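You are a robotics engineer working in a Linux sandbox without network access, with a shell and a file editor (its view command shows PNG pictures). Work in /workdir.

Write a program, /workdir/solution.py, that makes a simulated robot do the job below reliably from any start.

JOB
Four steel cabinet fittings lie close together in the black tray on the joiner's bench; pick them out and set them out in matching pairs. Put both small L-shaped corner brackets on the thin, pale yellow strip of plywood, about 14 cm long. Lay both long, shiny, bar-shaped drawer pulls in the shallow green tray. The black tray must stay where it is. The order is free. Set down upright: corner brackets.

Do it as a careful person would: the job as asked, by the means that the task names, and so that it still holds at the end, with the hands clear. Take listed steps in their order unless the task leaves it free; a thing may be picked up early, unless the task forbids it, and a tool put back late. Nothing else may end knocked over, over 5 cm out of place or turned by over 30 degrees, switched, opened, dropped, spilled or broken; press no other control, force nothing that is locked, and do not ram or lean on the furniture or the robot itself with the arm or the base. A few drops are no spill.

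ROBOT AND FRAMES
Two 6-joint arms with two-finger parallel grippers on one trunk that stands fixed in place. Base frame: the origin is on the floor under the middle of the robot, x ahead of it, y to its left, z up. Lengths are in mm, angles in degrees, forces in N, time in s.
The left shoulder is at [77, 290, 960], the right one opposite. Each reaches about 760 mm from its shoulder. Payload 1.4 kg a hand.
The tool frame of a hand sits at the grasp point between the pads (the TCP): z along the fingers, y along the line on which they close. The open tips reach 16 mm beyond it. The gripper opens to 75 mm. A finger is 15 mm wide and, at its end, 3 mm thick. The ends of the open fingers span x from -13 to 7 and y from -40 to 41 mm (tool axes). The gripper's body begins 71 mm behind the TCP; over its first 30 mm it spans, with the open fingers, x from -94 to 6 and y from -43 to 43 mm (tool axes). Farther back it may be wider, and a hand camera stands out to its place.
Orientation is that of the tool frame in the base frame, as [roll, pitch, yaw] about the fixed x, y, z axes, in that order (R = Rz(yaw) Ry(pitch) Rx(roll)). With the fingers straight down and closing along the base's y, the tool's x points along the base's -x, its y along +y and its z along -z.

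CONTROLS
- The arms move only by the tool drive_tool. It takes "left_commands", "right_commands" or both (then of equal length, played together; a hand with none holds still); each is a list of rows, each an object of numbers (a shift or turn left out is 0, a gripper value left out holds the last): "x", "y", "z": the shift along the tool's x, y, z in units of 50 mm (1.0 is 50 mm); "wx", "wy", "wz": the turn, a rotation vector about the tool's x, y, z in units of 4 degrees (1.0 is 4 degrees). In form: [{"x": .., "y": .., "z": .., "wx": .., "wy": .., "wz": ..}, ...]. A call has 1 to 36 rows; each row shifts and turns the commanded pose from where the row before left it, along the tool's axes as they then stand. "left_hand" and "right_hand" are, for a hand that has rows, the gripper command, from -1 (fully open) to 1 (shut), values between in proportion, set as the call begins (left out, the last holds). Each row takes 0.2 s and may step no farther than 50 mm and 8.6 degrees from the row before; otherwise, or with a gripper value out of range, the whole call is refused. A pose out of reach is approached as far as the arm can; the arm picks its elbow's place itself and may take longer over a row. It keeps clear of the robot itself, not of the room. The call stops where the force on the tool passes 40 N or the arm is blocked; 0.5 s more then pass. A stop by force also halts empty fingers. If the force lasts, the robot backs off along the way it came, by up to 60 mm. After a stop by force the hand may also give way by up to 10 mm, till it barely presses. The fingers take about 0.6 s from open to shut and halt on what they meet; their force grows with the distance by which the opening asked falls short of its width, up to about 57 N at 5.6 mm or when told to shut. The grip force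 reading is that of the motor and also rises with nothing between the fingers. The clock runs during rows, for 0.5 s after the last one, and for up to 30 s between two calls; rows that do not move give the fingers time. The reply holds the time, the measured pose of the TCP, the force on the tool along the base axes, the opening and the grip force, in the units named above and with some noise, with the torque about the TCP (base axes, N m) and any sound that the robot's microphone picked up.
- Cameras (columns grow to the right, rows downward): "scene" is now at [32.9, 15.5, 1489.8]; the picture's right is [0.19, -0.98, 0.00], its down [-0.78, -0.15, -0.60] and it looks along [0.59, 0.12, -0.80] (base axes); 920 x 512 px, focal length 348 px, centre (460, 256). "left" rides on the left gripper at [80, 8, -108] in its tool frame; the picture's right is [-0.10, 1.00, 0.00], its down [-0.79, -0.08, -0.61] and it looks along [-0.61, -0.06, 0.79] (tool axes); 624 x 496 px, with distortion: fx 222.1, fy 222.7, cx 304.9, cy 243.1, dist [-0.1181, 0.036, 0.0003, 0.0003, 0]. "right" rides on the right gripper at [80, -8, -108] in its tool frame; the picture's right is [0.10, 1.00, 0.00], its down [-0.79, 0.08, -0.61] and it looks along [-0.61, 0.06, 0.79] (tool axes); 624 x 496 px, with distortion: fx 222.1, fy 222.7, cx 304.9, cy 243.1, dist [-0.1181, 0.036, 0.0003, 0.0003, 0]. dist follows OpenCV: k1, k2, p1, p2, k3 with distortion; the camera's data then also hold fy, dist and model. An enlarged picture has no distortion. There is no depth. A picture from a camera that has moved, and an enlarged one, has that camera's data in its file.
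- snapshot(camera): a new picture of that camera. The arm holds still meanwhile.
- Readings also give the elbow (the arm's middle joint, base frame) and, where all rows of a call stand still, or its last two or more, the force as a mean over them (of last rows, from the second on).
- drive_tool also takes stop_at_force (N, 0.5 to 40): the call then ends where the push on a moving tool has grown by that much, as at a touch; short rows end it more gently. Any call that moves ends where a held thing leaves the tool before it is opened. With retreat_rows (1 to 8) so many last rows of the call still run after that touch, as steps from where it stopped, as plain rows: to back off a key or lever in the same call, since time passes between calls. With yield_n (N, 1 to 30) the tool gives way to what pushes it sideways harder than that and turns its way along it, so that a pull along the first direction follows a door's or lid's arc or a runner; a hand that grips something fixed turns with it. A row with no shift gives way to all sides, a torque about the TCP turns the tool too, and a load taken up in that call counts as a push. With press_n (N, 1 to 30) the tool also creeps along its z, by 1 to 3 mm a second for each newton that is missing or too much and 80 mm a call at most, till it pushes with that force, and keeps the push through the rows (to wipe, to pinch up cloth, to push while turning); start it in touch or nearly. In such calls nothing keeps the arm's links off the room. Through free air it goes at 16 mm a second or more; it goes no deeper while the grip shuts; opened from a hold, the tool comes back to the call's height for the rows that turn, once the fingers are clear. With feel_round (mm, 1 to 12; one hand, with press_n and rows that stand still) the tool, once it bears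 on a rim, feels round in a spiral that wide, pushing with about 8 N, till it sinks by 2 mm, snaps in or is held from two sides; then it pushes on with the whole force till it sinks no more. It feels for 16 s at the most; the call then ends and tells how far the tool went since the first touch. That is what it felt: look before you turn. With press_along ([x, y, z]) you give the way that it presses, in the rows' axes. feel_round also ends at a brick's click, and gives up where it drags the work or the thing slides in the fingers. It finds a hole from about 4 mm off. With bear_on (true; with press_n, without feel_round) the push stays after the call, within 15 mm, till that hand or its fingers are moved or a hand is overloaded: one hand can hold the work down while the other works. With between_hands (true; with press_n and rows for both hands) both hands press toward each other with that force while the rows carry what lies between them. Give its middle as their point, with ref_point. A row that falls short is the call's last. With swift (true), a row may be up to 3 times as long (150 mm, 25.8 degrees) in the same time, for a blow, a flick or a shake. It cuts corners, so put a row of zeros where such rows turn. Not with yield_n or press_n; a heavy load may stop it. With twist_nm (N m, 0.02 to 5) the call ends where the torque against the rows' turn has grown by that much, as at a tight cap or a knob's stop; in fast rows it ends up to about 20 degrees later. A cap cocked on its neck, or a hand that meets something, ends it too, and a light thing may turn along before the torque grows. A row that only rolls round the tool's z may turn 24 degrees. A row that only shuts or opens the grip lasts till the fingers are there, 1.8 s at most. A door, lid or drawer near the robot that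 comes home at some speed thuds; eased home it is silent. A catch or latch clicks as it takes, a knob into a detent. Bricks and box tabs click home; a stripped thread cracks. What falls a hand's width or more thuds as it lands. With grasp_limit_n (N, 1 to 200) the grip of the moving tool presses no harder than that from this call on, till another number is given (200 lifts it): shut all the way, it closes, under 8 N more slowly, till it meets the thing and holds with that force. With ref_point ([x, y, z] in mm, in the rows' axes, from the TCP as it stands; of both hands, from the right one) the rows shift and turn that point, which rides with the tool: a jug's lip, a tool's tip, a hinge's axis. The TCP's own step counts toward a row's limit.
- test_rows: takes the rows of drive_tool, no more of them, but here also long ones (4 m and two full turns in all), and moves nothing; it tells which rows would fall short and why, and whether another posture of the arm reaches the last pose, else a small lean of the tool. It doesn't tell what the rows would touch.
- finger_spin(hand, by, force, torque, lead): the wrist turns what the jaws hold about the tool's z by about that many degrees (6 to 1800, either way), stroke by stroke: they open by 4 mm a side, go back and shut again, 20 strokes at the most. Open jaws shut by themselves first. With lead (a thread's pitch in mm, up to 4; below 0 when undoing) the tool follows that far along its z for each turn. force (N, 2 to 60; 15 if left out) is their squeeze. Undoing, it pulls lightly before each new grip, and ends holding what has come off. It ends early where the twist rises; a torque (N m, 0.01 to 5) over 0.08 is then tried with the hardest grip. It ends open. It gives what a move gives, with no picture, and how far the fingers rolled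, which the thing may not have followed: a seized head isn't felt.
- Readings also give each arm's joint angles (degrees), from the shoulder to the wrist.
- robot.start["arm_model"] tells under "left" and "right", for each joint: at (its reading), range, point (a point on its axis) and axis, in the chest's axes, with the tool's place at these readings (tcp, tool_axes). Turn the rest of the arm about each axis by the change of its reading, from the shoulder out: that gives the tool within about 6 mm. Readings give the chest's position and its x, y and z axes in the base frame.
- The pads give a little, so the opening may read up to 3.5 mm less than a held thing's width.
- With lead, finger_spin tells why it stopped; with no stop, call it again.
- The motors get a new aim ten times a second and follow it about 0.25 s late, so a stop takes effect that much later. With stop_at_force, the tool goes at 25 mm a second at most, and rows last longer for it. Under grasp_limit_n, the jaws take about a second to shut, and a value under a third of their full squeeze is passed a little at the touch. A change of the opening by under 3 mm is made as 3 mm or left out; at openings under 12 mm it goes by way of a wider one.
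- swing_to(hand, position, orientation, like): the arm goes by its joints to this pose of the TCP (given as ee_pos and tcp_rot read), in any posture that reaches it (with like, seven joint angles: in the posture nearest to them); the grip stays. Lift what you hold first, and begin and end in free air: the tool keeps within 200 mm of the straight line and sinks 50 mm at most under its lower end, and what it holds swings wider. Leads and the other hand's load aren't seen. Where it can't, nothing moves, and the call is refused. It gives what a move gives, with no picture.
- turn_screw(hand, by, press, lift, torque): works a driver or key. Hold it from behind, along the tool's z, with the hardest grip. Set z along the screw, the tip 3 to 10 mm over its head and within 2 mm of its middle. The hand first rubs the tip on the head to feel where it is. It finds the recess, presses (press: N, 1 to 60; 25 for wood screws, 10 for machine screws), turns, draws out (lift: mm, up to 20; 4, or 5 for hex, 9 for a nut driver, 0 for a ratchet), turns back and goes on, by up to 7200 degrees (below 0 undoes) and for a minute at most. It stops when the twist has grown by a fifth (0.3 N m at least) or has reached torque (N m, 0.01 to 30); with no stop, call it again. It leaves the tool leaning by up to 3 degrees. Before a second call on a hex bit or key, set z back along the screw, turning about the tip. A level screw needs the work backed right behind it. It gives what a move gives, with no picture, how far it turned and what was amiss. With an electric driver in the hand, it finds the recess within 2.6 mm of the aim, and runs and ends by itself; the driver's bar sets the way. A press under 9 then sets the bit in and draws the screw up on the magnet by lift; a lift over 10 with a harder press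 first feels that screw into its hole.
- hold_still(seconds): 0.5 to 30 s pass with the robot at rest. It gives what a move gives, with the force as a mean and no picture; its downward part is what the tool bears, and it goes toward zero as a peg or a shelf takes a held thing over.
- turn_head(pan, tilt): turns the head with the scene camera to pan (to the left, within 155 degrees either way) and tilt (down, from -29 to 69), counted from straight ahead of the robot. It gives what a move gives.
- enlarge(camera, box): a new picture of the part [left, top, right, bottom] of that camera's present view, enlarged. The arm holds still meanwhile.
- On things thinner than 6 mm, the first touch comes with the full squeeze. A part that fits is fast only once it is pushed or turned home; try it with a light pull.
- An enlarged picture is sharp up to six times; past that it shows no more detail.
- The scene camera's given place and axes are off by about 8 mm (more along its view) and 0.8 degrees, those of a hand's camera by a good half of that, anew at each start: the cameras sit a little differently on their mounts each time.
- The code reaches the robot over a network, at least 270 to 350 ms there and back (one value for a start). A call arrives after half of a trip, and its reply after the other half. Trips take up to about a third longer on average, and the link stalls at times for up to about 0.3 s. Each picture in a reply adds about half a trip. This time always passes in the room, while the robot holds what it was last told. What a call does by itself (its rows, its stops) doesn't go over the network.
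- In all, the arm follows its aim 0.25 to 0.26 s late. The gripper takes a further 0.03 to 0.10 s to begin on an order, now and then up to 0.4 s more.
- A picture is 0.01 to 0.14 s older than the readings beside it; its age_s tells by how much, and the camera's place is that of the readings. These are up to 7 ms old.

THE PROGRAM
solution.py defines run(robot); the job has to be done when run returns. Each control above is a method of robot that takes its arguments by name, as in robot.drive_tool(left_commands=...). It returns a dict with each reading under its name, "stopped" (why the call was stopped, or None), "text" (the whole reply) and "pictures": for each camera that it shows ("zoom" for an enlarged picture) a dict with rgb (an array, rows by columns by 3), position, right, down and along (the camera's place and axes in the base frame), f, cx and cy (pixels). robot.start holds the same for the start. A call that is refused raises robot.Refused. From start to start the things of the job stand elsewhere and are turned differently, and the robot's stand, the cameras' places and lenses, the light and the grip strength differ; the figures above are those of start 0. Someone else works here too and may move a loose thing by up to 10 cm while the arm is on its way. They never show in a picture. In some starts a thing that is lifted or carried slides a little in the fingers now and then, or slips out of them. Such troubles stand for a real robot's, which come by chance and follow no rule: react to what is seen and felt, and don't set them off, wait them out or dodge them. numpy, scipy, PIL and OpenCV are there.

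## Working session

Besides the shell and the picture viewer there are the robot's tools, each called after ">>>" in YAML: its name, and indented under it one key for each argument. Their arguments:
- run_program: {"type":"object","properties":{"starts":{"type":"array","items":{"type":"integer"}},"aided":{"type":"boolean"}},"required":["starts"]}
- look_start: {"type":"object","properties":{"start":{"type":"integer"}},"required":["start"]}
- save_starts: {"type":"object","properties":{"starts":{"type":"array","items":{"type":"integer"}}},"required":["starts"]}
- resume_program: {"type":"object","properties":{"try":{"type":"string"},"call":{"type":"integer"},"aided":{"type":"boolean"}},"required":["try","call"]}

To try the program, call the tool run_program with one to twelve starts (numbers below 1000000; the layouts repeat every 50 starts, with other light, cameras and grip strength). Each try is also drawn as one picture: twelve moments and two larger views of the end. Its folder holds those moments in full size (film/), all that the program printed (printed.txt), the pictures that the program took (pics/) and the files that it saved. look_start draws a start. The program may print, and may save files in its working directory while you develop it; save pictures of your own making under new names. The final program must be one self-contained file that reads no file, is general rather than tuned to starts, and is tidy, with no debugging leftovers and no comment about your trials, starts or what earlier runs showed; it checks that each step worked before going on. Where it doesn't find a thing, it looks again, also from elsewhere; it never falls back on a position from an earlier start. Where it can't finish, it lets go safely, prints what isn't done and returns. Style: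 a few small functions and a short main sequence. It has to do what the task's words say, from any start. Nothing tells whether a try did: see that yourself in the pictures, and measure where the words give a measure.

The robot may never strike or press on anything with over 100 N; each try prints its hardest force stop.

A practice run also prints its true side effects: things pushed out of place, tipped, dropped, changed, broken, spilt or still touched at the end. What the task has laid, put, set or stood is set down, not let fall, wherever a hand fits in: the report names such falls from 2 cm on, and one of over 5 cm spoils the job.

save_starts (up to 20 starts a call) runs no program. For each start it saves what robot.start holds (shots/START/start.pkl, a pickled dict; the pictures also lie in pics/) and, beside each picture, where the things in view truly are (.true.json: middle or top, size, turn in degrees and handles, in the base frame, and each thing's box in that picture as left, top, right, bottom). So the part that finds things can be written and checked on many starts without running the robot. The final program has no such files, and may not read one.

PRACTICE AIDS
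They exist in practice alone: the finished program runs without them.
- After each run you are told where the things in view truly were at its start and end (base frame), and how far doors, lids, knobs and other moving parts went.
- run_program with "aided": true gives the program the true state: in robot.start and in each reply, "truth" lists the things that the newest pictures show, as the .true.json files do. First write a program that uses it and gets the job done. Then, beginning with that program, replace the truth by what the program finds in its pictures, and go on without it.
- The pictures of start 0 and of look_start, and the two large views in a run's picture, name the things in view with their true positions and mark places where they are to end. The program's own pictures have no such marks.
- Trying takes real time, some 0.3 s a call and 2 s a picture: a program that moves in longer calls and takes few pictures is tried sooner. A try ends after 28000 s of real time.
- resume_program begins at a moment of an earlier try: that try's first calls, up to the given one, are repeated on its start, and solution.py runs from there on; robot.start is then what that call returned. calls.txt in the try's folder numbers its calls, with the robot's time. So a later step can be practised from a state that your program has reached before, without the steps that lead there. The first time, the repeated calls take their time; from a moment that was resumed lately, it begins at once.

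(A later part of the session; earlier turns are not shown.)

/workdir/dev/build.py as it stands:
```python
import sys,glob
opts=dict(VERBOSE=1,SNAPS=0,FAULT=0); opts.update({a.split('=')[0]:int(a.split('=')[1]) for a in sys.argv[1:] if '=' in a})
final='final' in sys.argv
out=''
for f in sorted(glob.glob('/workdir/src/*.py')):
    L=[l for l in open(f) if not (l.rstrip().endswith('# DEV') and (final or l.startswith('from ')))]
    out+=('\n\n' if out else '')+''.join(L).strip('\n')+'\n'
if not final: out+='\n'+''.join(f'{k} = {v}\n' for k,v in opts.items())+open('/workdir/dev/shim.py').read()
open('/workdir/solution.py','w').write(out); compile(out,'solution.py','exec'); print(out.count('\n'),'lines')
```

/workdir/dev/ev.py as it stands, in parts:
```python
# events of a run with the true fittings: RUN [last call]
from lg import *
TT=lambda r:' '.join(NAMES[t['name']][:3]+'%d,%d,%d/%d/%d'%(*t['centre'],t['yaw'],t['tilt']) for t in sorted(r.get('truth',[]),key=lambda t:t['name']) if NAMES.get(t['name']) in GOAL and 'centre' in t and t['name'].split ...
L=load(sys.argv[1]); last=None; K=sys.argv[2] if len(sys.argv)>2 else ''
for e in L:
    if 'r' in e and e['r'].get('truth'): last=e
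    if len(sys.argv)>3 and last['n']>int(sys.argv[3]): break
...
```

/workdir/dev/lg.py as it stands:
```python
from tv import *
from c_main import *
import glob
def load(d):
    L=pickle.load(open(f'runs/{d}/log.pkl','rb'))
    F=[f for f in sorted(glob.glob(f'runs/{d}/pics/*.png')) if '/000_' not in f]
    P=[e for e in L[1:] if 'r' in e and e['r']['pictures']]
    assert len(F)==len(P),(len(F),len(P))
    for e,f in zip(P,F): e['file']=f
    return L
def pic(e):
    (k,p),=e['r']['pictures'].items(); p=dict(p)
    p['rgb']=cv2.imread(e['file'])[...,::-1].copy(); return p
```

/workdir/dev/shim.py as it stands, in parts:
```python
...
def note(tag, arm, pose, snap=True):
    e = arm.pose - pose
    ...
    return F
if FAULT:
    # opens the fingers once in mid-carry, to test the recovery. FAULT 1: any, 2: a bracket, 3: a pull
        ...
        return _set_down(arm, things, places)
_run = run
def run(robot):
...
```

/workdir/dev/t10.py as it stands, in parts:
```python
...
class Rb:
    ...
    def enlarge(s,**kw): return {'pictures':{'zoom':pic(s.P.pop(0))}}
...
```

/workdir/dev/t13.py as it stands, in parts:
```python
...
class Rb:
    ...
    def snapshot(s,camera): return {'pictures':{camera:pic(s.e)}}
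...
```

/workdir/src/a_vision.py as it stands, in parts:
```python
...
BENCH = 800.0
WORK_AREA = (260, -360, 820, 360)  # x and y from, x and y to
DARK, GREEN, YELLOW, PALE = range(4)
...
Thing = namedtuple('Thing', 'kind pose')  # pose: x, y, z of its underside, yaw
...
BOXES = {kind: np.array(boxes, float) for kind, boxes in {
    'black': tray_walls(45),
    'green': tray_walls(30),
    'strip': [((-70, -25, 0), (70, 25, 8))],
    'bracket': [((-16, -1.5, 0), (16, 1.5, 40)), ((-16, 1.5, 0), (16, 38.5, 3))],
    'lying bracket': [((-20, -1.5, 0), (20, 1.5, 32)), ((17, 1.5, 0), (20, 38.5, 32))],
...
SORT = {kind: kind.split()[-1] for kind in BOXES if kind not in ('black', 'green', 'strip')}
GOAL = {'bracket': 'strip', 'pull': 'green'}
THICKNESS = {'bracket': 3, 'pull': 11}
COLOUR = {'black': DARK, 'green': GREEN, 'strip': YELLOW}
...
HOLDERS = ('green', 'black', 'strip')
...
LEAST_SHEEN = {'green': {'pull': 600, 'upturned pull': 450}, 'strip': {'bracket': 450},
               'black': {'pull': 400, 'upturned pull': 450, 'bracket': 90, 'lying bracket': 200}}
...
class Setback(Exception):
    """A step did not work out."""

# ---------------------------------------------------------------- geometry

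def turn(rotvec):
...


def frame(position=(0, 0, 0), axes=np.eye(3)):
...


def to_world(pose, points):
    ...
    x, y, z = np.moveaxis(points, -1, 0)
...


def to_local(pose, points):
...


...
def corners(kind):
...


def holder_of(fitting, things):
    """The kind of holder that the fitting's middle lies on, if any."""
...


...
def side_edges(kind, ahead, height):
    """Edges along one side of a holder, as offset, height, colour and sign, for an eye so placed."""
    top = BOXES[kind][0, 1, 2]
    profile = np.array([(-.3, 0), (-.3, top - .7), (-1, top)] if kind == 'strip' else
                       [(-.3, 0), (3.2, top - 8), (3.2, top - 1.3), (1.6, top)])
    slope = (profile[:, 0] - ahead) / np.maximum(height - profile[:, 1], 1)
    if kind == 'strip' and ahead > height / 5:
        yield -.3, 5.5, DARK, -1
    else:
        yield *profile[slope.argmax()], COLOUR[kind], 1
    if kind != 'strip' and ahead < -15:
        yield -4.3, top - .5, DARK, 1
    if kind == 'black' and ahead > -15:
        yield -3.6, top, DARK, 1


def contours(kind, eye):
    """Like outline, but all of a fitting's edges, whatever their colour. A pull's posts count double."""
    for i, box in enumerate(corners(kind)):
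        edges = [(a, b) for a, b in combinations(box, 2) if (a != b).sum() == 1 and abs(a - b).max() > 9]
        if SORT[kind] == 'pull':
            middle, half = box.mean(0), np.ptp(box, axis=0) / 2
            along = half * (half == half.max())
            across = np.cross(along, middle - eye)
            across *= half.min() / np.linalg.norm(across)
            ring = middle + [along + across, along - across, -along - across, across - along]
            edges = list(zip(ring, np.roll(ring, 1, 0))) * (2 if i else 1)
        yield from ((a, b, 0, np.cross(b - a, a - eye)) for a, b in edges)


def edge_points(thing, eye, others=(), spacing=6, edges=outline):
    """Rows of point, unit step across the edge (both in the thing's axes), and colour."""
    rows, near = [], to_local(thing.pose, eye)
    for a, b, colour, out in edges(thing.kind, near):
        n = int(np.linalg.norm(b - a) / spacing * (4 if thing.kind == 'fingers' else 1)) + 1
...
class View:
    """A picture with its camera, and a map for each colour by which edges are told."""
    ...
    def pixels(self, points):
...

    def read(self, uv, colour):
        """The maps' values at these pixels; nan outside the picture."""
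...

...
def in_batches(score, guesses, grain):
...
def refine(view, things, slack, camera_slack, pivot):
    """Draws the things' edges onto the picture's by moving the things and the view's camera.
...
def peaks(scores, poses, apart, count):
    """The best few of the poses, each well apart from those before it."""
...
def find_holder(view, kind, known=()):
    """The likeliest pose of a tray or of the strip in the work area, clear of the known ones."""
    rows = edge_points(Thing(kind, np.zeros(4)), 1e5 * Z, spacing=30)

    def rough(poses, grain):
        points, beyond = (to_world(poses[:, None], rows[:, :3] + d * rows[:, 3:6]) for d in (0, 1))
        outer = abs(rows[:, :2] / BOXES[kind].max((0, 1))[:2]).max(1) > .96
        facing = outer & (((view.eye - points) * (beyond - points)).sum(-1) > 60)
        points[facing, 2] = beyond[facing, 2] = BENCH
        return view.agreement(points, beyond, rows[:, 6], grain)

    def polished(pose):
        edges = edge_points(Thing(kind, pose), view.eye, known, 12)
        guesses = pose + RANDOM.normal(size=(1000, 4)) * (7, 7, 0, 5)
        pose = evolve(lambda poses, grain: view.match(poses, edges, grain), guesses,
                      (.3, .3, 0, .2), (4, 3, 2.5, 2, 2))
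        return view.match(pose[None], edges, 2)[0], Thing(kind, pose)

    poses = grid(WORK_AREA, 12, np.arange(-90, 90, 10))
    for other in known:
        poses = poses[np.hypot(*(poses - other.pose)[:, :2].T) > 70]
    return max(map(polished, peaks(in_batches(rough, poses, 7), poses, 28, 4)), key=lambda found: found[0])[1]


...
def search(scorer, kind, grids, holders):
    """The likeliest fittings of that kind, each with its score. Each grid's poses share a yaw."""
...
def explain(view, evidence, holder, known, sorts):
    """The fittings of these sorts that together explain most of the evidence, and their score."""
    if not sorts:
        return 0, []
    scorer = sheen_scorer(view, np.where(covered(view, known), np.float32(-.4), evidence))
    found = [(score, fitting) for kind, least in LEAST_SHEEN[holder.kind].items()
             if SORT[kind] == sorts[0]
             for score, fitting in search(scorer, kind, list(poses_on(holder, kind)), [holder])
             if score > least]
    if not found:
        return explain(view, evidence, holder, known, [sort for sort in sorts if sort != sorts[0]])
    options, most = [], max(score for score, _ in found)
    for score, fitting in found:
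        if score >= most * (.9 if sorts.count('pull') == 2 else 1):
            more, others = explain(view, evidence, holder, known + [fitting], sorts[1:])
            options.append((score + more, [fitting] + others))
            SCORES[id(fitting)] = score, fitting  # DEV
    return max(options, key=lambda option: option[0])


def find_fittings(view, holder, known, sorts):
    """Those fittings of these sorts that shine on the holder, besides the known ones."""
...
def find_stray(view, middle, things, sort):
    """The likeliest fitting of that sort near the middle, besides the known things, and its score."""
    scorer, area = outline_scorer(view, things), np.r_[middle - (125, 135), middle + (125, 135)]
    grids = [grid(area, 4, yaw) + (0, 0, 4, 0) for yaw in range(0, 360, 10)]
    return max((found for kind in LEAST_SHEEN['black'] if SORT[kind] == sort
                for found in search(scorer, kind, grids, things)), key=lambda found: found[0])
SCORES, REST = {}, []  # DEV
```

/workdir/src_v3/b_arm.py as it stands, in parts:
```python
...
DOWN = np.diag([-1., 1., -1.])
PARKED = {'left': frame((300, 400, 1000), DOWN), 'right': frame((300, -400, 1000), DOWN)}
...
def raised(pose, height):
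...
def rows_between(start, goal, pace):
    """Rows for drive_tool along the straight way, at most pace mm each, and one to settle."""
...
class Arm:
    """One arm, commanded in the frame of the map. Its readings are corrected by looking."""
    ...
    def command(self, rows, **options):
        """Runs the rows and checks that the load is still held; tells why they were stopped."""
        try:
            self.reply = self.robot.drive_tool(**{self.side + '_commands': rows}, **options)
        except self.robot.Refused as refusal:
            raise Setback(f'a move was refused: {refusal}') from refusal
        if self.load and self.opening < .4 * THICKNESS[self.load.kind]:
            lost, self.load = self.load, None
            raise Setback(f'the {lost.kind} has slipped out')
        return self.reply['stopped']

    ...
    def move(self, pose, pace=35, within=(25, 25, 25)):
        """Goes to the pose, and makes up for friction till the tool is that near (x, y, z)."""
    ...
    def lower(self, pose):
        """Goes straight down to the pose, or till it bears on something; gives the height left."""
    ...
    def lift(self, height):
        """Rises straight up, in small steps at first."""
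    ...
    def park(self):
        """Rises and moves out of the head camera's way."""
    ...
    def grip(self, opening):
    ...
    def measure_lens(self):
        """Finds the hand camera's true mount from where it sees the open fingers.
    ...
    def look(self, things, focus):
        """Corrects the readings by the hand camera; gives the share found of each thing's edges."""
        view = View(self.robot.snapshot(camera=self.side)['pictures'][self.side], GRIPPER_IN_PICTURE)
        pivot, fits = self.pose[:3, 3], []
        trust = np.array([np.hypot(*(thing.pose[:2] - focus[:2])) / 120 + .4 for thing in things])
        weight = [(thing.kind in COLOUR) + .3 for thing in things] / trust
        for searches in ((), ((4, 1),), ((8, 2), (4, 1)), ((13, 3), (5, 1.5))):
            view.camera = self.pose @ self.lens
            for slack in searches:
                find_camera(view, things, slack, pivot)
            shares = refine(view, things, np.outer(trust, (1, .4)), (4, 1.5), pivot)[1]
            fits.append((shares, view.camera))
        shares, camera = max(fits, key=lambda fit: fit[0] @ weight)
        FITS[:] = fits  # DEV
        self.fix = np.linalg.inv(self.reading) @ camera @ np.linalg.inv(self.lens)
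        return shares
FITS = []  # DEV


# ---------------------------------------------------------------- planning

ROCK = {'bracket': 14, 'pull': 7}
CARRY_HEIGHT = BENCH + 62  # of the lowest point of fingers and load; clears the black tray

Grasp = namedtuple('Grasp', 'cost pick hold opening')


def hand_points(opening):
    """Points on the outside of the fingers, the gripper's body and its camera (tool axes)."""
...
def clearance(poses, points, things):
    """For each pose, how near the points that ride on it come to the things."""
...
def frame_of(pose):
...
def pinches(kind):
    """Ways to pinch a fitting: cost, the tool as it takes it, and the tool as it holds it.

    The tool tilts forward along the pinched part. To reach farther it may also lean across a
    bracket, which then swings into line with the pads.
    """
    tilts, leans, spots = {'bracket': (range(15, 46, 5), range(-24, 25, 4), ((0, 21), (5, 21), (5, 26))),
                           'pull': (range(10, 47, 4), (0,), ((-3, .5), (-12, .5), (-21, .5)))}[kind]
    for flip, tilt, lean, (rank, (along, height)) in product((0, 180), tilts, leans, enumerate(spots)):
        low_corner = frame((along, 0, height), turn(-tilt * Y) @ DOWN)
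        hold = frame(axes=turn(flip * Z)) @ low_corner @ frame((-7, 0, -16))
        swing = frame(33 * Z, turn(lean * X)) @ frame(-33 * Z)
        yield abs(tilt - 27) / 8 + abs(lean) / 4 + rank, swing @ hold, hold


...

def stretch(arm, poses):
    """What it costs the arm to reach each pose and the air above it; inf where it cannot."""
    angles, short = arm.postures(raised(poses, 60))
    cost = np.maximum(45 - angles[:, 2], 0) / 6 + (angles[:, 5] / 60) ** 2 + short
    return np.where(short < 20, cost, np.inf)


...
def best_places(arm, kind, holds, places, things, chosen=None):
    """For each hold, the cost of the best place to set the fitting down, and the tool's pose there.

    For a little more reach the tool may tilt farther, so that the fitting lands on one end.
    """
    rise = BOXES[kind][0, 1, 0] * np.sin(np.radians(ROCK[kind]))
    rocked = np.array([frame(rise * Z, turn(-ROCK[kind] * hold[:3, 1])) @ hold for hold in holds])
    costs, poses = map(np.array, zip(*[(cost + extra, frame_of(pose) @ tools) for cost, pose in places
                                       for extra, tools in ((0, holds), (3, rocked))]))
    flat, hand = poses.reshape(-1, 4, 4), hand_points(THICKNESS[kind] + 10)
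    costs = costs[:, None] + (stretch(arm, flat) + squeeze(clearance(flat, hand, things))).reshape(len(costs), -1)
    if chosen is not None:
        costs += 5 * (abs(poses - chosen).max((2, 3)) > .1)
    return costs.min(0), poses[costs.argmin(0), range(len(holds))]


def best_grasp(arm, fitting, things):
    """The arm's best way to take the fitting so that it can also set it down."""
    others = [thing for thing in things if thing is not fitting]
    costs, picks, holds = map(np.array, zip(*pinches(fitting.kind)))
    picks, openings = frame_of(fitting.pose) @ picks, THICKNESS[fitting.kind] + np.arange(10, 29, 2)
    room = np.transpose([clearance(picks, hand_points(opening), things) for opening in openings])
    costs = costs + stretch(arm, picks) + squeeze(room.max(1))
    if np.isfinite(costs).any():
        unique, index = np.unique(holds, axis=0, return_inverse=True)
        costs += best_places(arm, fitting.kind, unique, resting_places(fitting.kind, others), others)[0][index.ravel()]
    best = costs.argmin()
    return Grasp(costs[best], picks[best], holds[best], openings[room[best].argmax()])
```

View /workdir/dev/m.png

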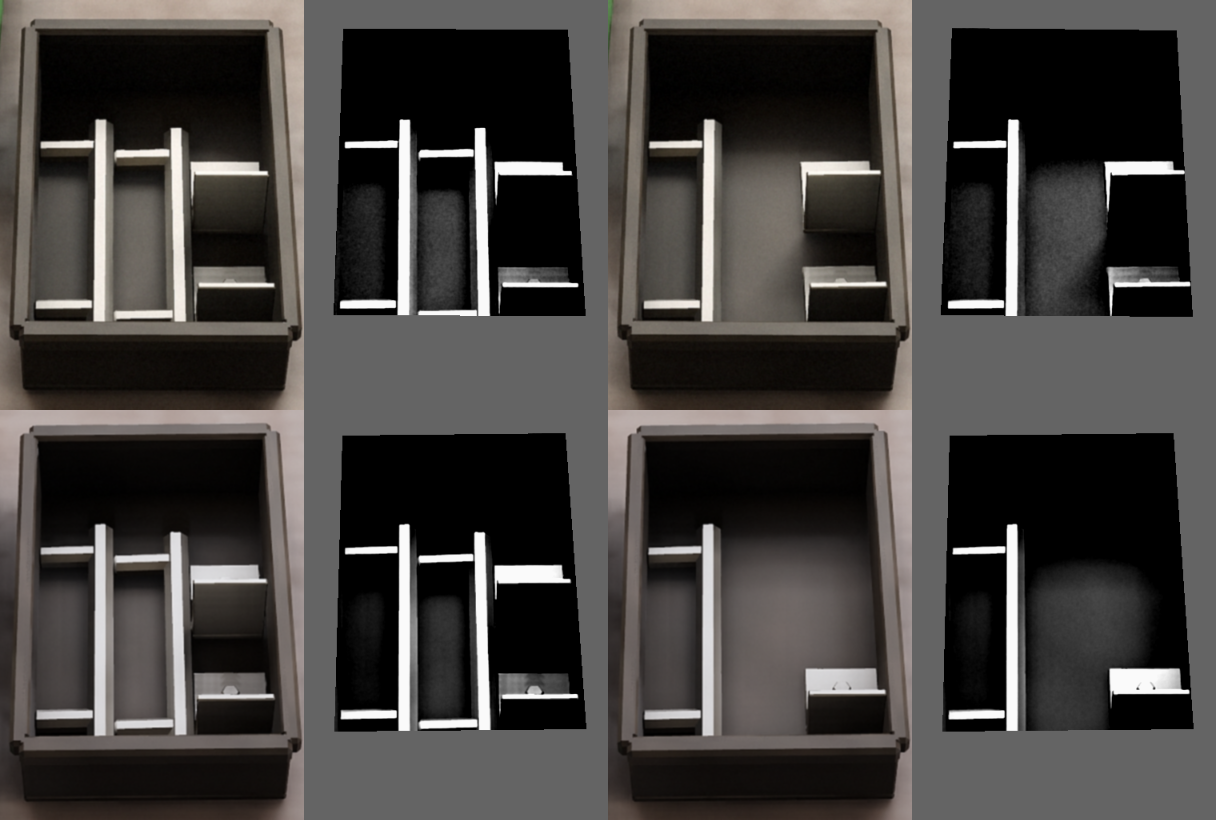

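```bash
cd /workdir && cat runs/014_start165470/printed.txt; python3 dev/ev.py 014_start165470 p; cat runs/014_start814651/printed.txt; python3 dev/ev.py 014_start814651 p; ls runs/014_start165470
```

```text
l pull 4; [dropped at 0.64] Setback: the pull has slipped out.
l pull 4; l bracket 4; l pull 4; Setback: the pull has slipped out.
r bracket 4; l pull 4; done
cpu 142 s
20 SURVEY [('pull', [479, 74, 804, 0]), ('pull', [485, 108, 804, 0])]
32 shut 9.9 pul480,91,809/0/2 pul485,125,809/0/1
47 SURVEY [('pull', [491, 195, 804, -3]), ('pull', [480, 77, 804, 0])]
60 shut 9.9 pul480,91,809/0/2 pul493,210,809/-3/2
73 placed 9.9 pul480,91,809/0/2 pul493,243,811/-1/1
74 opened 22.0 pul480,91,809/0/2 pul493,243,809/-1/2
86 SURVEY [('pull', [492, 230, 804, 1]), ('pull', [479, 81, 804, 0])]
97 shut 1.9 pul480,91,809/0/2 pul493,243,809/-1/2
114 placed 1.9 pul480,91,809/0/2 pul493,243,809/-1/2
115 opened 13.9 pul480,91,809/0/2 pul493,243,809/-1/2
127 SURVEY [('pull', [493, 229, 804, 1]), ('pull', [479, 80, 804, 0])]
140 shut 9.9 pul480,92,809/0/2 pul493,243,809/-1/2
152 SURVEY [('pull', [495, 224, 804, 1]), ('pull', [481, 82, 804, 3])]
163 shut 2.2 pul478,97,809/3/2 pul493,243,809/-1/2
179 placed 2.2 pul478,97,809/3/2 pul493,243,809/-1/2
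180 opened 13.9 pul478,97,809/3/2 pul493,243,809/-1/2
192 SURVEY [('pull', [495, 224, 804, 1]), ('pull', [480, 82, 804, 3])]
205 shut 9.9 pul479,96,809/2/1 pul493,243,809/-1/2
219 placed 9.9 pul492,198,810/-1/1 pul493,243,809/-1/2
220 opened 22.0 pul491,198,809/-1/2 pul493,243,809/-1/2
232 SURVEY [('pull', [492, 182, 804, -1]), ('pull', [494, 224, 804, 1])]
l pull 3; r bracket 3; r bracket 4; l pull 4; [dropped at 0.69] Setback: the pull has slipped out.
l pull 4; done
cpu 119 s
21 SURVEY [('pull', [532, -18, 804, 0]), ('pull', [536, 16, 804, 0])]
34 shut 9.9 pul530,-10,809/0/2 pul535,24,809/0/1
48 placed 9.9 pul541,148,811/0/0 pul535,24,809/0/2
49 opened 22.1 pul541,148,809/0/2 pul535,24,809/0/2
62 SURVEY [('pull', [541, 138, 804, 1]), ('pull', [536, 16, 804, 1])]
75 shut 1.9 pul541,148,809/0/2 pul535,24,809/0/2
91 placed 1.9 pul541,148,809/0/2 pul535,24,809/0/2
92 opened 14.1 pul541,148,809/0/2 pul535,24,809/0/2
104 SURVEY [('pull', [541, 138, 804, 1]), ('pull', [537, 17, 804, 1])]
118 shut 1.9 pul541,148,809/0/2 pul535,24,809/0/2
133 placed 1.9 pul541,148,809/0/2 pul535,24,809/0/2
134 opened 14.1 pul541,148,809/0/2 pul535,24,809/0/2
146 SURVEY [('pull', [541, 138, 804, 1]), ('pull', [537, 17, 804, 1])]
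160 shut 9.9 pul541,148,809/0/2 pul536,24,809/0/2
175 SURVEY [('pull', [534, 119, 804, 191]), ('pull', [539, 140, 804, 2])]
189 shut 9.9 pul539,151,809/1/2 pul536,104,809/11/178
202 placed 9.9 pul539,151,809/1/2 pul543,95,809/1/178
203 opened 22.1 pul539,151,809/1/2 pul543,95,809/1/178
215 SURVEY [('pull', [539, 141, 804, 2]), ('pull', [543, 110, 804, 182])]
calls.txt
film
film.png
log.pkl
pics
printed.txt
solution.py
```

```bash
cd /workdir && python3 - <<'E'
s=open('src/b_arm.py').read()
s=s.replace("self.opening < .4 * THICKNESS[self.load.kind]","self.opening < .4 * THICKNESS[SORT[self.load.kind]]")
s=s.replace("weight = [(thing.kind in COLOUR) + .3","weight = [(thing.kind in HOLDERS) + .3")
s=s.replace('''        return shares
FITS''','''        return shares

    def sees_screw(self):
        """Whether the held bracket's flat leg shows the screw head, a small dark spot."""
        view = View(self.robot.enlarge(camera=self.side, box=[195, 110, 415, 285])['pictures']['zoom'])
        view.camera = self.hold @ self.lens
        x, y = np.mgrid[-11:11:.25, 17:37:.25]
        dark = cv2.blur(view.read(view.pixels(np.dstack([x, y, 3 + 0 * x])), np.array(DARK)), (5, 5))
        spot = (dark[:, 20:-20] - np.maximum(dark[:, :-40], dark[:, 40:])).max()
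        print('screw %.2f' % spot, end=' ')  # DEV
        return spot > .1
FITS''')
a=s.index("    tilts, leans, spots = {"); b=s.index("def stretch(")
s=s[:a]+'''    top = BOXES[kind][0, 1, 2]
    tilts, leans, spots = {
        'bracket': (range(15, 46, 5), range(-24, 25, 4), ((0, top - 19), (5, top - 19), (5, top - 14))),
        'pull': (range(10, 47, 4), (0,), ((-3, .5), (-12, .5), (-21, .5)))}[SORT[kind]]
    for flip, tilt, lean, (rank, (along, height)) in product((0, 180), tilts, leans, enumerate(spots)):
        low_corner = frame((along, 0, height), turn(-tilt * Y) @ DOWN)
        hold = frame(axes=turn(flip * Z)) @ low_corner @ frame((-7, 0, -16))
        swing = frame((top - 7) * Z, turn(lean * X)) @ frame((7 - top) * Z)
        yield abs(tilt - 27) / 8 + abs(lean) / 4 + rank, swing @ hold, hold


def resting_places(kind, things):
    """Free poses for a fitting on its holder, each with a cost. A fallen one needs room to topple."""
    holder = next(thing for thing in things if thing.kind == GOAL[SORT[kind]])
    body = np.array([p for box in BOXES[kind] for p in product(*np.linspace(*box, 4).T)])
    if kind in FALLEN:
        body = np.vstack([body, body * (1, -1.4, 1)])
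    if SORT[kind] == 'bracket':
        spots = [(1.5 * (yaw % 180 == 0) + abs(abs(x) - 33) / 4,
                  (x, 0, 8) - 18.5 * (kind not in FALLEN) * turn(yaw * Z) @ Y, yaw)
                 for x, yaw in product((-46, -33, -16, 0, 16, 33, 46), range(0, 360, 90))]
    else:
        spots = [(abs(x) / 6 + (y < -30), turn(yaw * Z) @ (x, y, 4), yaw)
                 for x, y, yaw in product((-10, 0, 10), (-31, -27, 16), (0, 180))]
    others = [thing for thing in things if thing is not holder]
    for cost, point, yaw in spots:
        pose = np.r_[to_world(holder.pose, point), holder.pose[3] + yaw]
        room = clearance(frame_of(pose)[None], body, others)[0]
        yield cost + max(6 - room, 0) if room > 1.5 else np.inf, pose


'''+s[b:]
s=s.replace("np.radians(ROCK[kind])","np.radians(ROCK[SORT[kind]])").replace("turn(-ROCK[kind] *","turn(-ROCK[SORT[kind]] *").replace("hand_points(THICKNESS[kind] + 10)","hand_points(THICKNESS[SORT[kind]] + 10)")
s=s.replace("THICKNESS[fitting.kind] + np.arange(10, 29, 2)","THICKNESS[SORT[fitting.kind]] + np.arange(4, 29, 2)")
s=s.replace("ROCK = {'bracket': 14, 'pull': 7}\n","FALLEN = ('tipped bracket', 'lying bracket')\nROCK = {'bracket': 14, 'pull': 7}\n")
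open('src/b_arm.py','w').write(s)
E
cat > src/c_main.py <<'E'
from b_arm import *  # DEV


# ---------------------------------------------------------------- survey

FITTINGS = ('pull', 'pull', 'bracket', 'bracket')
HEAD_POSES = ((0, 54), (-12, 58), (12, 50))  # pan and tilt; the next one after each setback
LEAST_SHARE = {'black': .45, 'green': .5, 'strip': .56}  # of a holder's edges, if it is in place
LEAST_OUTLINE = {'bracket': 85, 'pull': 105}  # the score of a stray fitting


def head_view(robot, overview, middle, half=95):
    """An enlarged picture of an area of the bench, through the overview's camera."""
    area = product(*np.transpose([middle - half, middle + half]), (BENCH, BENCH + 45))
    uv = overview.pixels(np.array(list(area)))
    box = np.r_[uv.min(0).clip(0), np.minimum(uv.max(0), overview.rgb.shape[1::-1])]
    view = View(robot.enlarge(camera='scene', box=box.astype(int).tolist())['pictures']['zoom'])
    view.camera = overview.camera
    return view


def map_holders(robot, pan, tilt):
    """Finds the trays and the strip. Gives them, and an overview whose camera is fitted to them."""
    robot.turn_head(pan=pan, tilt=tilt)
    overview, holders = View(robot.snapshot(camera='scene')['pictures']['scene']), []
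    low, high = np.reshape(WORK_AREA, (2, 2))
    wide = head_view(robot, overview, (low + high) / 2, (high - low) / 2)
    for kind in HOLDERS:
        holders.append(find_holder(wide, kind, holders))
        holders, shares = refine(wide, holders, (30, 5), (14, .8), wide.eye)
        if shares[-1] < .5:
            raise Setback(f'the {kind} holder is not in sight')
    overview.camera = wide.camera
    return holders, overview


def missing(fittings):
    """The sorts of the job's fittings that are not among these."""
    return list((Counter(FITTINGS) - Counter(SORT[fitting.kind] for fitting in fittings)).elements())


def look_around(robot, overview, holders, fittings, sort):
    """Seeks a stray fitting round the holders, and farther out once the black tray is empty."""
    empty = all(holder_of(fitting, holders) != 'black' for fitting in fittings)
    for shifts in ((0,), (-110, 110)) if empty else ((0,),):
        spots = [holder.pose[:2] + (shift, 0) for holder in holders for shift in shifts]
        score, stray = best(find_stray(head_view(robot, overview, spot), spot, holders + fittings, sort)
                            for spot in spots)
        print('(%s %.0f)' % (stray.kind, score), end=' ')  # DEV
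        if score > LEAST_OUTLINE[sort]:
            return [stray]
    return []


def survey(robot, arms, pan, tilt):
    """Parks the arms and maps the bench. Gives the holders, followed by the fittings."""
    for arm in arms:
        arm.park()
    holders, overview = map_holders(robot, pan, tilt)
    held, fittings = [arm.load for arm in arms if arm.load], []
    for i in map(HOLDERS.index, ('green', 'strip', 'black')):
        view = head_view(robot, overview, holders[i].pose[:2])
        holders[i] = refine(view, holders, (2, 1), (4, .2), view.eye)[0][i]
        fittings += find_fittings(view, holders[i], fittings, missing(held + fittings))
    for sort in missing(held + fittings):
        fittings += look_around(robot, overview, holders, fittings, sort)
    return holders + fittings


def settled(things, laid):
    """The fittings that have been set down in their place, and are seen to be there."""
    done = []
    for kind, pose in laid:
        there = [(-np.hypot(*(thing.pose - pose)[:2]), thing) for thing in without(things, done)
                 if SORT.get(thing.kind) == SORT[kind] and thing.kind not in FALLEN
                 and holder_of(thing, things) == GOAL[SORT[kind]]]
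        if there:
            done.append(best(there)[1])
    return done


# ---------------------------------------------------------------- steps

FINGERTIPS = hand_points(0)[:1]


def above(pose, points, height):
    """The pose raised till the lowest of these points of the tool is at that height."""
    return raised(pose, height - (points @ pose[2, :3] + pose[2, 3]).min())


def check_sight(arm, things, fitting):
    """Looks at the fitting's place; its holder, or any if it has none, must be where it was."""
    shares, holder = arm.look(things, fitting.pose), holder_of(fitting, things)
    if not any(share > LEAST_SHARE[kind] for kind, share in zip(HOLDERS, shares) if holder in (kind, None)):
        raise Setback(f'the {holder or "nearest"} holder is not where it was')


def approach(arm, fitting, things):
    """Brings the open fingers over the fitting, looking twice on the way. Gives the grasp."""
    grasp = best_grasp(arm, fitting, things)
    if grasp.cost == np.inf:
        raise Setback(f'there is no way to take and place the {fitting.kind}')
    arm.move(above(grasp.pick, FINGERTIPS, CARRY_HEIGHT + 40) @ frame(-40 * Z))
    arm.move(above(grasp.pick, FINGERTIPS, CARRY_HEIGHT + 15) @ frame(-10 * Z), within=(6, 6, 10))
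    check_sight(arm, things, fitting)
    revised = best_grasp(arm, fitting, things)
    if revised.cost < np.inf:
        grasp = revised
    arm.grip(grasp.opening)
    arm.move(above(grasp.pick, FINGERTIPS, CARRY_HEIGHT), 15, within=(3, 3, 6))
    check_sight(arm, things, fitting)
    arm.move(above(grasp.pick, FINGERTIPS, CARRY_HEIGHT - 8), 10, within=(2, 2, 6))
    return grasp


def pick_up(arm, fitting, things):
    """Takes the fitting and lifts it clear."""
    grasp, thickness = approach(arm, fitting, things), THICKNESS[SORT[fitting.kind]]
    if arm.lower(grasp.pick) > 9:
        raise Setback(f'the fingers met something above the {fitting.kind}')
    note('down', arm, grasp.pick, False)  # DEV
    arm.grip(0)
    note('shut', arm, grasp.pick, False)  # DEV
    if not .4 * thickness < arm.opening < thickness + 2.5:
        arm.grip(grasp.opening)
        raise Setback(f'the fingers did not close on the {fitting.kind}')
    offset = to_local(fitting.pose, arm.pose[:3, 3]) - to_local(fitting.pose, grasp.pick[:3, 3])
    arm.load, arm.hold = fitting, frame(offset * (1, 0, 1)) @ grasp.hold
    arm.lift(CARRY_HEIGHT - fitting.pose[2])
    note('lifted', arm, grasp.pick)  # DEV


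def aim(arm, things, places, chosen=None):
    """The tool's pose for setting the load down at the best of the places, and the load there."""
    (cost,), (pose,) = best_places(arm, arm.load.kind, arm.hold[None], places, things, chosen)
    if cost == np.inf:
        raise Setback(f'there is no place for the {arm.load.kind}')
    rest = pose @ np.linalg.inv(arm.hold)
    return pose, Thing(arm.load.kind, np.r_[rest[:3, 3], np.degrees(np.arctan2(*rest[1::-1, 0]))])


def set_down(arm, things, places):
    """Carries the load to one of the places, lowers it till it rests, and lets go. Gives it."""
    load = (corners(arm.load.kind).reshape(-1, 3) - arm.hold[:3, 3]) @ arm.hold[:3, :3]
    pose, fitting = aim(arm, things, places)
    arm.move(above(pose, load, CARRY_HEIGHT + 5), 25, within=(8, 8, 10))
    check_sight(arm, things, fitting)
    pose, fitting = aim(arm, things, places, pose)
    arm.move(above(pose, load, CARRY_HEIGHT), 25, within=(8, 8, 10))
    arm.move(above(pose, load, BENCH + 45), 15, within=(3, 3, 6))
    check_sight(arm, things, fitting)
    arm.move(raised(pose, 30), 10, within=(2, 2, 6))
    if arm.lower(pose) > 20 or abs(arm.pose - pose)[:2, 3].max() > 12:
        raise Setback(f'the {fitting.kind} did not come down on its place')
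    note('placed', arm, pose, False)  # DEV
    arm.load = None
    arm.grip(THICKNESS[SORT[fitting.kind]] + 11)
    note('opened', arm, pose, False)  # DEV
    return fitting


def topple(arm, bracket):
    """Pushes the leg that stands between the open fingers over, so that the bracket rests on it."""
    arm.grip(22)
    start = above(arm.pose, FINGERTIPS, bracket.pose[2] + 24)
    arm.move(start, 8)
    arm.move(frame(-42 * frame_of(bracket.pose)[:3, 1]) @ start, 5, within=(5, 5, 25))
    note('toppled', arm, start)  # DEV


def next_job(arms, things, laid, tried):
    """The arm and the fitting that go together most easily, and have been tried least."""
    def effort(job):
        arm, fitting = job
        again = sum(arm is other and np.allclose(fitting.pose[:2], pose[:2], atol=15) for other, pose in tried)
        return best_grasp(arm, fitting, things).cost + 8 * again

    fittings = without(things[len(HOLDERS):], settled(things, laid))
    if not fittings:
        raise Setback('not all fittings are in sight')
    return min(product(arms, fittings), key=effort)


def move_one(arms, things, laid, tried, wary):
    """Puts the fitting in hand, or else the next one, in its place; stands a fallen bracket up."""
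    arm = next((arm for arm in arms if arm.load), None)
    if not arm:
        arm, fitting = next_job(arms, things, laid, tried)
        print(arm.side[0], fitting.kind, len(things) - 3, end='; ')  # DEV
        tried.append((arm, fitting.pose))
        pick_up(arm, fitting, things)
        things = without(things, [fitting])
        wary or fitting.kind != 'bracket' or arm.sees_screw()  # DEV
        if wary and fitting.kind == 'bracket' and not arm.sees_screw():
            arm.load = Thing('tipped bracket', fitting.pose)
    fitting = set_down(arm, things, list(resting_places(arm.load.kind, things)))
    if fitting.kind in FALLEN:
        topple(arm, fitting)
    else:
        laid.append(fitting)


def give_up(arms, things, laid):
    """Puts back what is in hand, clears the hands away and tells what is left to do."""
    for arm in arms:
        with suppress(Setback):
            if arm.load:
                set_down(arm, things, [(0, arm.load.pose)])
        with suppress(Setback):
            arm.park()
    print('Not set down in its place:', ', '.join(missing(settled(things, laid))))


def run(robot):
    arms, things, laid, tried, setbacks = [Arm(robot, side) for side in PARKED], [], [], [], 0
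    for arm in arms:
        with suppress(Setback):
            arm.measure_lens()
    while setbacks < 9 and len(tried) < 16:
        try:
            things = survey(robot, arms, *HEAD_POSES[setbacks % len(HEAD_POSES)])
            if not missing(settled(things, laid)):
                print('done')  # DEV
                return
            move_one(arms, things, laid, tried, wary=setbacks > 0)
        except Setback as setback:
            print(f'Setback: {setback}.')
            setbacks += 1
    give_up(arms, things, laid)
E
python3 - <<'E'
s=open('/workdir/src/a_vision.py').read()
s=s.replace('''# ---------------------------------------------------------------- geometry
''','''def best(scored):
    """Of pairs of a score and a thing, the one with the highest score."""
    return max(scored, key=lambda pair: pair[0])


def without(things, others):
    return [thing for thing in things if not any(thing is other for other in others)]


# ---------------------------------------------------------------- geometry
''')
s=s.replace("    return max(options, key=lambda option: option[0])","    return best(options)")
s=s.replace("""    return max((found for kind in LEAST_SHEEN['black'] if SORT[kind] == sort
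                for found in search(scorer, kind, grids, things)), key=lambda found: found[0])""","""    return best(found for kind in LEAST_SHEEN['black'] if SORT[kind] == sort
                for found in search(scorer, kind, grids, things))""")
s=s.replace("return max(map(polished, peaks(in_batches(rough, poses, 7), poses, 28, 4)), key=lambda found: found[0])[1]","return best(map(polished, peaks(in_batches(rough, poses, 7), poses, 28, 4)))[1]")
open('/workdir/src/a_vision.py','w').write(s)
s=open('/workdir/dev/shim.py').read()
a=s.index("if FAULT:"); b=s.index("_run = run")
s=s[:a]+'''if FAULT in (1, 2, 3, 4):
    # opens the fingers once in mid-carry, to test the recovery. FAULT 1: any, 2: a bracket, 3: a pull; 4: puts one on the bench
    _set_down, _count = set_down, Counter()
    def set_down(arm, things, places):
        fit, hold = arm.load, arm.hold; _count[fit.kind] += 1
        rng = np.random.default_rng(int(abs(sum(arm.robot.start['left_ee_pos'])) * 10))
        kind = {2: 'bracket', 3: 'pull'}.get(FAULT, rng.choice(['bracket', 'pull']))
        if fit.kind == kind and _count[kind] == rng.integers(1, 3):
            if FAULT == 4:
                body = corners(kind).reshape(-1, 3); P = [fit.pose * (1, 1, 0, 1) + (*rng.uniform(-130, 130, 2), 800, rng.uniform(-50, 50)) for _ in range(300)]
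                free = lambda p: all((abs(to_local(t.pose, to_world(p, body)))[:, :2] > BOXES[t.kind].max((0, 1))[:2] + 25).any(1).all() for t in things[:3])
                _set_down(arm, things, [(0, p) for p in P if free(p) and 370 < p[0] < 640][:3]); raise Setback('[put on the bench]')
            _, (pose,) = best_places(arm, fit.kind, hold[None], places, things)
            share = max(rng.uniform(-.3, 1), .02); a = arm.pose; pose = raised(pose, a[2, 3] + 5 - pose[2, 3])
            mid = frame(a[:3, 3] + share * (pose - a)[:3, 3], turn(share * Rotation.from_matrix(pose[:3, :3] @ a[:3, :3].T).as_rotvec(degrees=True)) @ a[:3, :3])
            arm.move(mid, 25); print('[dropped at %.2f]' % share, end=' ')
            try: arm.command(rows_between(mid, mid @ frame(mid[:3, :3].T @ (pose - a)[:3, 3] * (45 if share > .1 else 3) / np.linalg.norm((pose - a)[:3, 3])), 25), **{arm.side + '_hand': float(1 - (THICKNESS[kind] + 10) / 37.5)})
            finally: arm.grip(0)
        return _set_down(arm, things, places)
if FAULT == 5:
    # takes one upright bracket for a tipped one, so that it is toppled and has to be stood up again
    _pick_up, _count = pick_up, Counter()
    def pick_up(arm, fitting, things):
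        _pick_up(arm, fitting, things); _count[fitting.kind] += 1
        if fitting.kind == 'bracket' and _count['bracket'] == 1 + int(abs(sum(arm.robot.start['left_ee_pos'])) * 10) % 2:
            arm.load = Thing('tipped bracket', fitting.pose); things = without(things, [fitting])
            topple(arm, set_down(arm, things, list(resting_places(arm.load.kind, things)))); raise Setback('[toppled]')
'''+s[b:]
open('/workdir/dev/shim.py','w').write(s)
E
grep -n "best = \|best\[" src/*.py; python3 dev/build.py FAULT=5 SNAPS=0
```

```text
src/a_vision.py:269:        best = np.argmax(fall * (1 - .4 * (way[3:-3] / reach) ** 2), 1)
src/a_vision.py:283:        best = guesses[np.argsort(-in_batches(score, guesses, grain))[:size // 10]]
src/a_vision.py:286:    return best[0]
src/a_vision.py:356:        best = poses[scores.argmax()]
src/a_vision.py:359:               & (np.cos(np.radians(poses[:, 3] - best[3])) > .8)] = -np.inf
src/b_arm.py:304:    best = costs.argmin()
1130 lines
```

```bash
cd /workdir && sed -i -E 's/\bbest\(/highest(/g' src/*.py && grep -n "highest(" src/*.py | wc -l && python3 dev/build.py FAULT=5 SNAPS=0
```

```text
6
1130 lines
```

>>> run_program:
  starts: [700003,700011,700020,700027,700031,700042]
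  aided: true

```text
start 700003: the program ran to its end; ended at 497 s after 238 calls; force stops 0; side effects: none; picture: runs/016_start700003/film.png
truly, at the start (base frame, mm): corner bracket middle [496.0, 7.0, 824.0], turned 0.0 degrees; plywood shim middle [446.0, -83.0, 804.0], turned -176.0 degrees; corner bracket middle [556.0, 7.0, 824.0], turned 0.0 degrees; steel drawer pull middle [530.0, 40.0, 809.0], turned 0.0 degrees; kit tray top [499.0, 173.0, 804.0], turned -177.0 degrees; steel drawer pull middle [535.0, 74.0, 809.0], turned 0.0 degrees; kit tray middle [499.0, 173.0, 815.0], turned -177.0 degrees; screw tray middle [540.0, 40.0, 822.0], turned 0.0 degrees; ash caul middle [610.0, 300.0, 817.0], turned -5.0 degrees
truly, at the end (base frame, mm): corner bracket middle [412.0, -86.0, 828.0], turned 4.0 degrees; plywood shim middle [446.0, -83.0, 804.0], turned -176.0 degrees; corner bracket middle [480.0, -79.0, 828.0], turned -177.0 degrees; steel drawer pull middle [501.0, 157.0, 809.0], turned 3.0 degrees; kit tray top [499.0, 173.0, 804.0], turned -177.0 degrees; steel drawer pull middle [499.0, 200.0, 809.0], turned 3.0 degrees; kit tray middle [499.0, 173.0, 815.0], turned -177.0 degrees; ash caul middle [610.0, 300.0, 817.0], turned -5.0 degrees; mitred rail middle [654.0, -563.0, 822.0], turned 33.0 degrees; bed slat middle [694.0, 470.0, 848.0], turned -4.0 degrees; bed slat middle [705.0, 420.0, 820.0], turned -4.0 degrees
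l pull 4; l bracket 4; screw 0.53 l bracket 4; Setback: [toppled].
r bracket 4; screw 0.91 (bracket 139) l pull 4; (bracket 139) done
cpu 170 s

start 700011: the program ran to its end; ended at 462 s after 232 calls; force stops 0; side effects: none; picture: runs/016_start700011/film.png
truly, at the start (base frame, mm): corner bracket middle [546.0, 7.0, 824.0], turned 0.0 degrees; plywood shim middle [521.0, -206.0, 804.0], turned 121.0 degrees; corner bracket middle [606.0, 7.0, 824.0], turned 0.0 degrees; steel drawer pull middle [580.0, 40.0, 809.0], turned 0.0 degrees; kit tray top [590.0, 170.0, 804.0], turned 0.0 degrees; steel drawer pull middle [585.0, 74.0, 809.0], turned 0.0 degrees; screw tray middle [590.0, 40.0, 822.0], turned 0.0 degrees; kit tray middle [590.0, 170.0, 815.0], turned 0.0 degrees
truly, at the end (base frame, mm): corner bracket middle [506.0, -176.0, 828.0], turned -59.0 degrees; plywood shim middle [521.0, -206.0, 804.0], turned 121.0 degrees; corner bracket middle [543.0, -234.0, 828.0], turned -59.0 degrees; steel drawer pull middle [589.0, 154.0, 809.0], turned 0.0 degrees; kit tray top [590.0, 170.0, 804.0], turned 0.0 degrees; steel drawer pull middle [591.0, 198.0, 809.0], turned 0.0 degrees; ash caul middle [660.0, 300.0, 817.0], turned -5.0 degrees; kit tray middle [590.0, 170.0, 815.0], turned 0.0 degrees
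l pull 4; r bracket 4; screw 0.55 l pull 4; r bracket 4; Setback: [toppled].
r bracket 4; screw 0.76 done
cpu 147 s

start 700020: the program ran to its end; ended at 450 s after 228 calls; force stops 0; side effects: none; picture: runs/016_start700020/film.png
truly, at the start (base frame, mm): corner bracket middle [446.0, 57.0, 824.0], turned 0.0 degrees; plywood shim middle [526.0, -136.0, 804.0], turned 61.0 degrees; corner bracket middle [506.0, 57.0, 824.0], turned 0.0 degrees; steel drawer pull middle [480.0, 90.0, 809.0], turned 0.0 degrees; kit tray top [490.0, 220.0, 804.0], turned 0.0 degrees; steel drawer pull middle [485.0, 124.0, 809.0], turned 0.0 degrees; kit tray middle [490.0, 220.0, 815.0], turned 0.0 degrees; screw tray middle [490.0, 90.0, 822.0], turned 0.0 degrees; ash caul middle [560.0, 350.0, 817.0], turned -5.0 degrees
truly, at the end (base frame, mm): corner bracket middle [512.0, -167.0, 828.0], turned -118.0 degrees; plywood shim middle [526.0, -136.0, 804.0], turned 61.0 degrees; corner bracket middle [547.0, -111.0, 828.0], turned 57.0 degrees; steel drawer pull middle [490.0, 207.0, 809.0], turned -1.0 degrees; kit tray top [490.0, 220.0, 804.0], turned 0.0 degrees; steel drawer pull middle [490.0, 248.0, 809.0], turned 0.0 degrees; ash caul middle [560.0, 350.0, 817.0], turned -5.0 degrees; kit tray middle [490.0, 220.0, 815.0], turned 0.0 degrees; mitred rail middle [604.0, -513.0, 822.0], turned 33.0 degrees; bed slat middle [644.0, 520.0, 848.0], turned -4.0 degrees; screw tray middle [490.0, 92.0, 822.0], turned 0.0 degrees; bed slat middle [655.0, 470.0, 820.0], turned -4.0 degrees; bed slat middle [657.0, 538.0, 820.0], turned -4.0 degrees; bed slat middle [670.0, 570.0, 864.0], turned -4.0 degrees
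l pull 4; l bracket 4; screw 0.75 l pull 4; r bracket 4; Setback: [toppled].
r bracket 4; screw 0.55 done
cpu 150 s

start 700027: the program ran to its end; ended at 532 s after 259 calls; force stops 0; side effects: none; picture: runs/016_start700027/film.png
truly, at the start (base frame, mm): corner bracket middle [446.0, -43.0, 824.0], turned 0.0 degrees; plywood shim middle [449.0, -218.0, 804.0], turned -173.0 degrees; corner bracket middle [506.0, -43.0, 824.0], turned 0.0 degrees; steel drawer pull middle [480.0, -10.0, 809.0], turned 0.0 degrees; kit tray top [497.0, 117.0, 804.0], turned 178.0 degrees; steel drawer pull middle [485.0, 24.0, 809.0], turned 0.0 degrees; kit tray middle [497.0, 117.0, 815.0], turned 178.0 degrees; screw tray middle [490.0, -10.0, 822.0], turned 0.0 degrees; ash caul middle [560.0, 250.0, 817.0], turned -5.0 degrees
truly, at the end (base frame, mm): corner bracket middle [484.0, -217.0, 828.0], turned -84.0 degrees; plywood shim middle [449.0, -218.0, 804.0], turned -173.0 degrees; corner bracket middle [415.0, -224.0, 828.0], turned 7.0 degrees; steel drawer pull middle [497.0, 99.0, 809.0], turned -2.0 degrees; kit tray top [497.0, 117.0, 804.0], turned 178.0 degrees; steel drawer pull middle [498.0, 145.0, 809.0], turned -2.0 degrees; ash caul middle [560.0, 250.0, 817.0], turned -5.0 degrees; bed slat middle [644.0, 420.0, 848.0], turned -4.0 degrees; kit tray middle [497.0, 117.0, 815.0], turned 178.0 degrees; bed slat middle [655.0, 370.0, 820.0], turned -4.0 degrees; bed slat middle [670.0, 470.0, 864.0], turned -4.0 degrees; bed slat middle [657.0, 438.0, 820.0], turned -4.0 degrees; bed slat middle [654.0, 538.0, 864.0], turned -4.0 degrees; bed slat middle [644.0, 556.0, 848.0], turned -4.0 degrees; mitred rail middle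 [604.0, -613.0, 822.0], turned 33.0 degrees; bed slat middle [655.0, 588.0, 880.0], turned -4.0 degrees
l bracket 4; screw 0.69 l pull 4; Setback: the pull has slipped out.
l pull 4; r bracket 4; Setback: [toppled].
r bracket 4; screw 1.03 r pull 4; done
cpu 176 s

start 700031: the program ran to its end; ended at 538 s after 260 calls; force stops 0; side effects: none; picture: runs/016_start700031/film.png
truly, at the start (base frame, mm): corner bracket middle [546.0, 57.0, 824.0], turned 0.0 degrees; plywood shim middle [492.0, -74.0, 804.0], turned -118.0 degrees; corner bracket middle [606.0, 57.0, 824.0], turned 0.0 degrees; steel drawer pull middle [580.0, 90.0, 809.0], turned 0.0 degrees; kit tray top [590.0, 220.0, 804.0], turned 0.0 degrees; steel drawer pull middle [585.0, 124.0, 809.0], turned 0.0 degrees; kit tray middle [590.0, 220.0, 815.0], turned 0.0 degrees; screw tray middle [590.0, 90.0, 822.0], turned 0.0 degrees; ash caul middle [660.0, 350.0, 817.0], turned -5.0 degrees
truly, at the end (base frame, mm): corner bracket middle [505.0, -44.0, 828.0], turned 62.0 degrees; plywood shim middle [492.0, -74.0, 804.0], turned -118.0 degrees; corner bracket middle [477.0, -101.0, 828.0], turned 63.0 degrees; steel drawer pull middle [592.0, 248.0, 809.0], turned 0.0 degrees; kit tray top [590.0, 220.0, 804.0], turned 0.0 degrees; steel drawer pull middle [591.0, 206.0, 809.0], turned 0.0 degrees; kit tray middle [590.0, 220.0, 815.0], turned 0.0 degrees; ash caul middle [660.0, 350.0, 817.0], turned -5.0 degrees
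l pull 4; Setback: the pull has slipped out.
l bracket 4; screw 0.74 l pull 4; l bracket 4; Setback: [toppled].
r bracket 4; screw 0.98 l pull 4; done
cpu 180 s

start 700042: the program ran to its end; ended at 478 s after 236 calls; force stops 0; side effects: none; picture: runs/016_start700042/film.png
truly, at the start (base frame, mm): corner bracket middle [496.0, -43.0, 824.0], turned 0.0 degrees; plywood shim middle [554.0, -157.0, 804.0], turned 116.0 degrees; corner bracket middle [556.0, -43.0, 824.0], turned 0.0 degrees; steel drawer pull middle [530.0, -10.0, 809.0], turned 0.0 degrees; kit tray top [540.0, 120.0, 804.0], turned 0.0 degrees; steel drawer pull middle [535.0, 24.0, 809.0], turned 0.0 degrees; kit tray middle [540.0, 120.0, 815.0], turned 0.0 degrees; screw tray middle [540.0, -10.0, 822.0], turned 0.0 degrees; ash caul middle [610.0, 250.0, 817.0], turned -5.0 degrees
truly, at the end (base frame, mm): corner bracket middle [543.0, -129.0, 828.0], turned -64.0 degrees; plywood shim middle [554.0, -157.0, 804.0], turned 116.0 degrees; corner bracket middle [583.0, -183.0, 828.0], turned -60.0 degrees; steel drawer pull middle [539.0, 148.0, 809.0], turned 0.0 degrees; kit tray top [540.0, 120.0, 804.0], turned 0.0 degrees; steel drawer pull middle [540.0, 105.0, 809.0], turned 0.0 degrees; ash caul middle [610.0, 250.0, 817.0], turned -5.0 degrees; kit tray middle [540.0, 120.0, 815.0], turned 0.0 degrees; bed slat middle [694.0, 420.0, 848.0], turned -4.0 degrees; bed slat middle [705.0, 370.0, 820.0], turned -4.0 degrees; bed slat middle [707.0, 438.0, 820.0], turned -4.0 degrees; bed slat middle [720.0, 470.0, 864.0], turned -4.0 degrees
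r bracket 4; Setback: [toppled].
r bracket 4; screw 1.15 l pull 4; r bracket 4; screw 0.15 l pull 4; done
cpu 157 s
```

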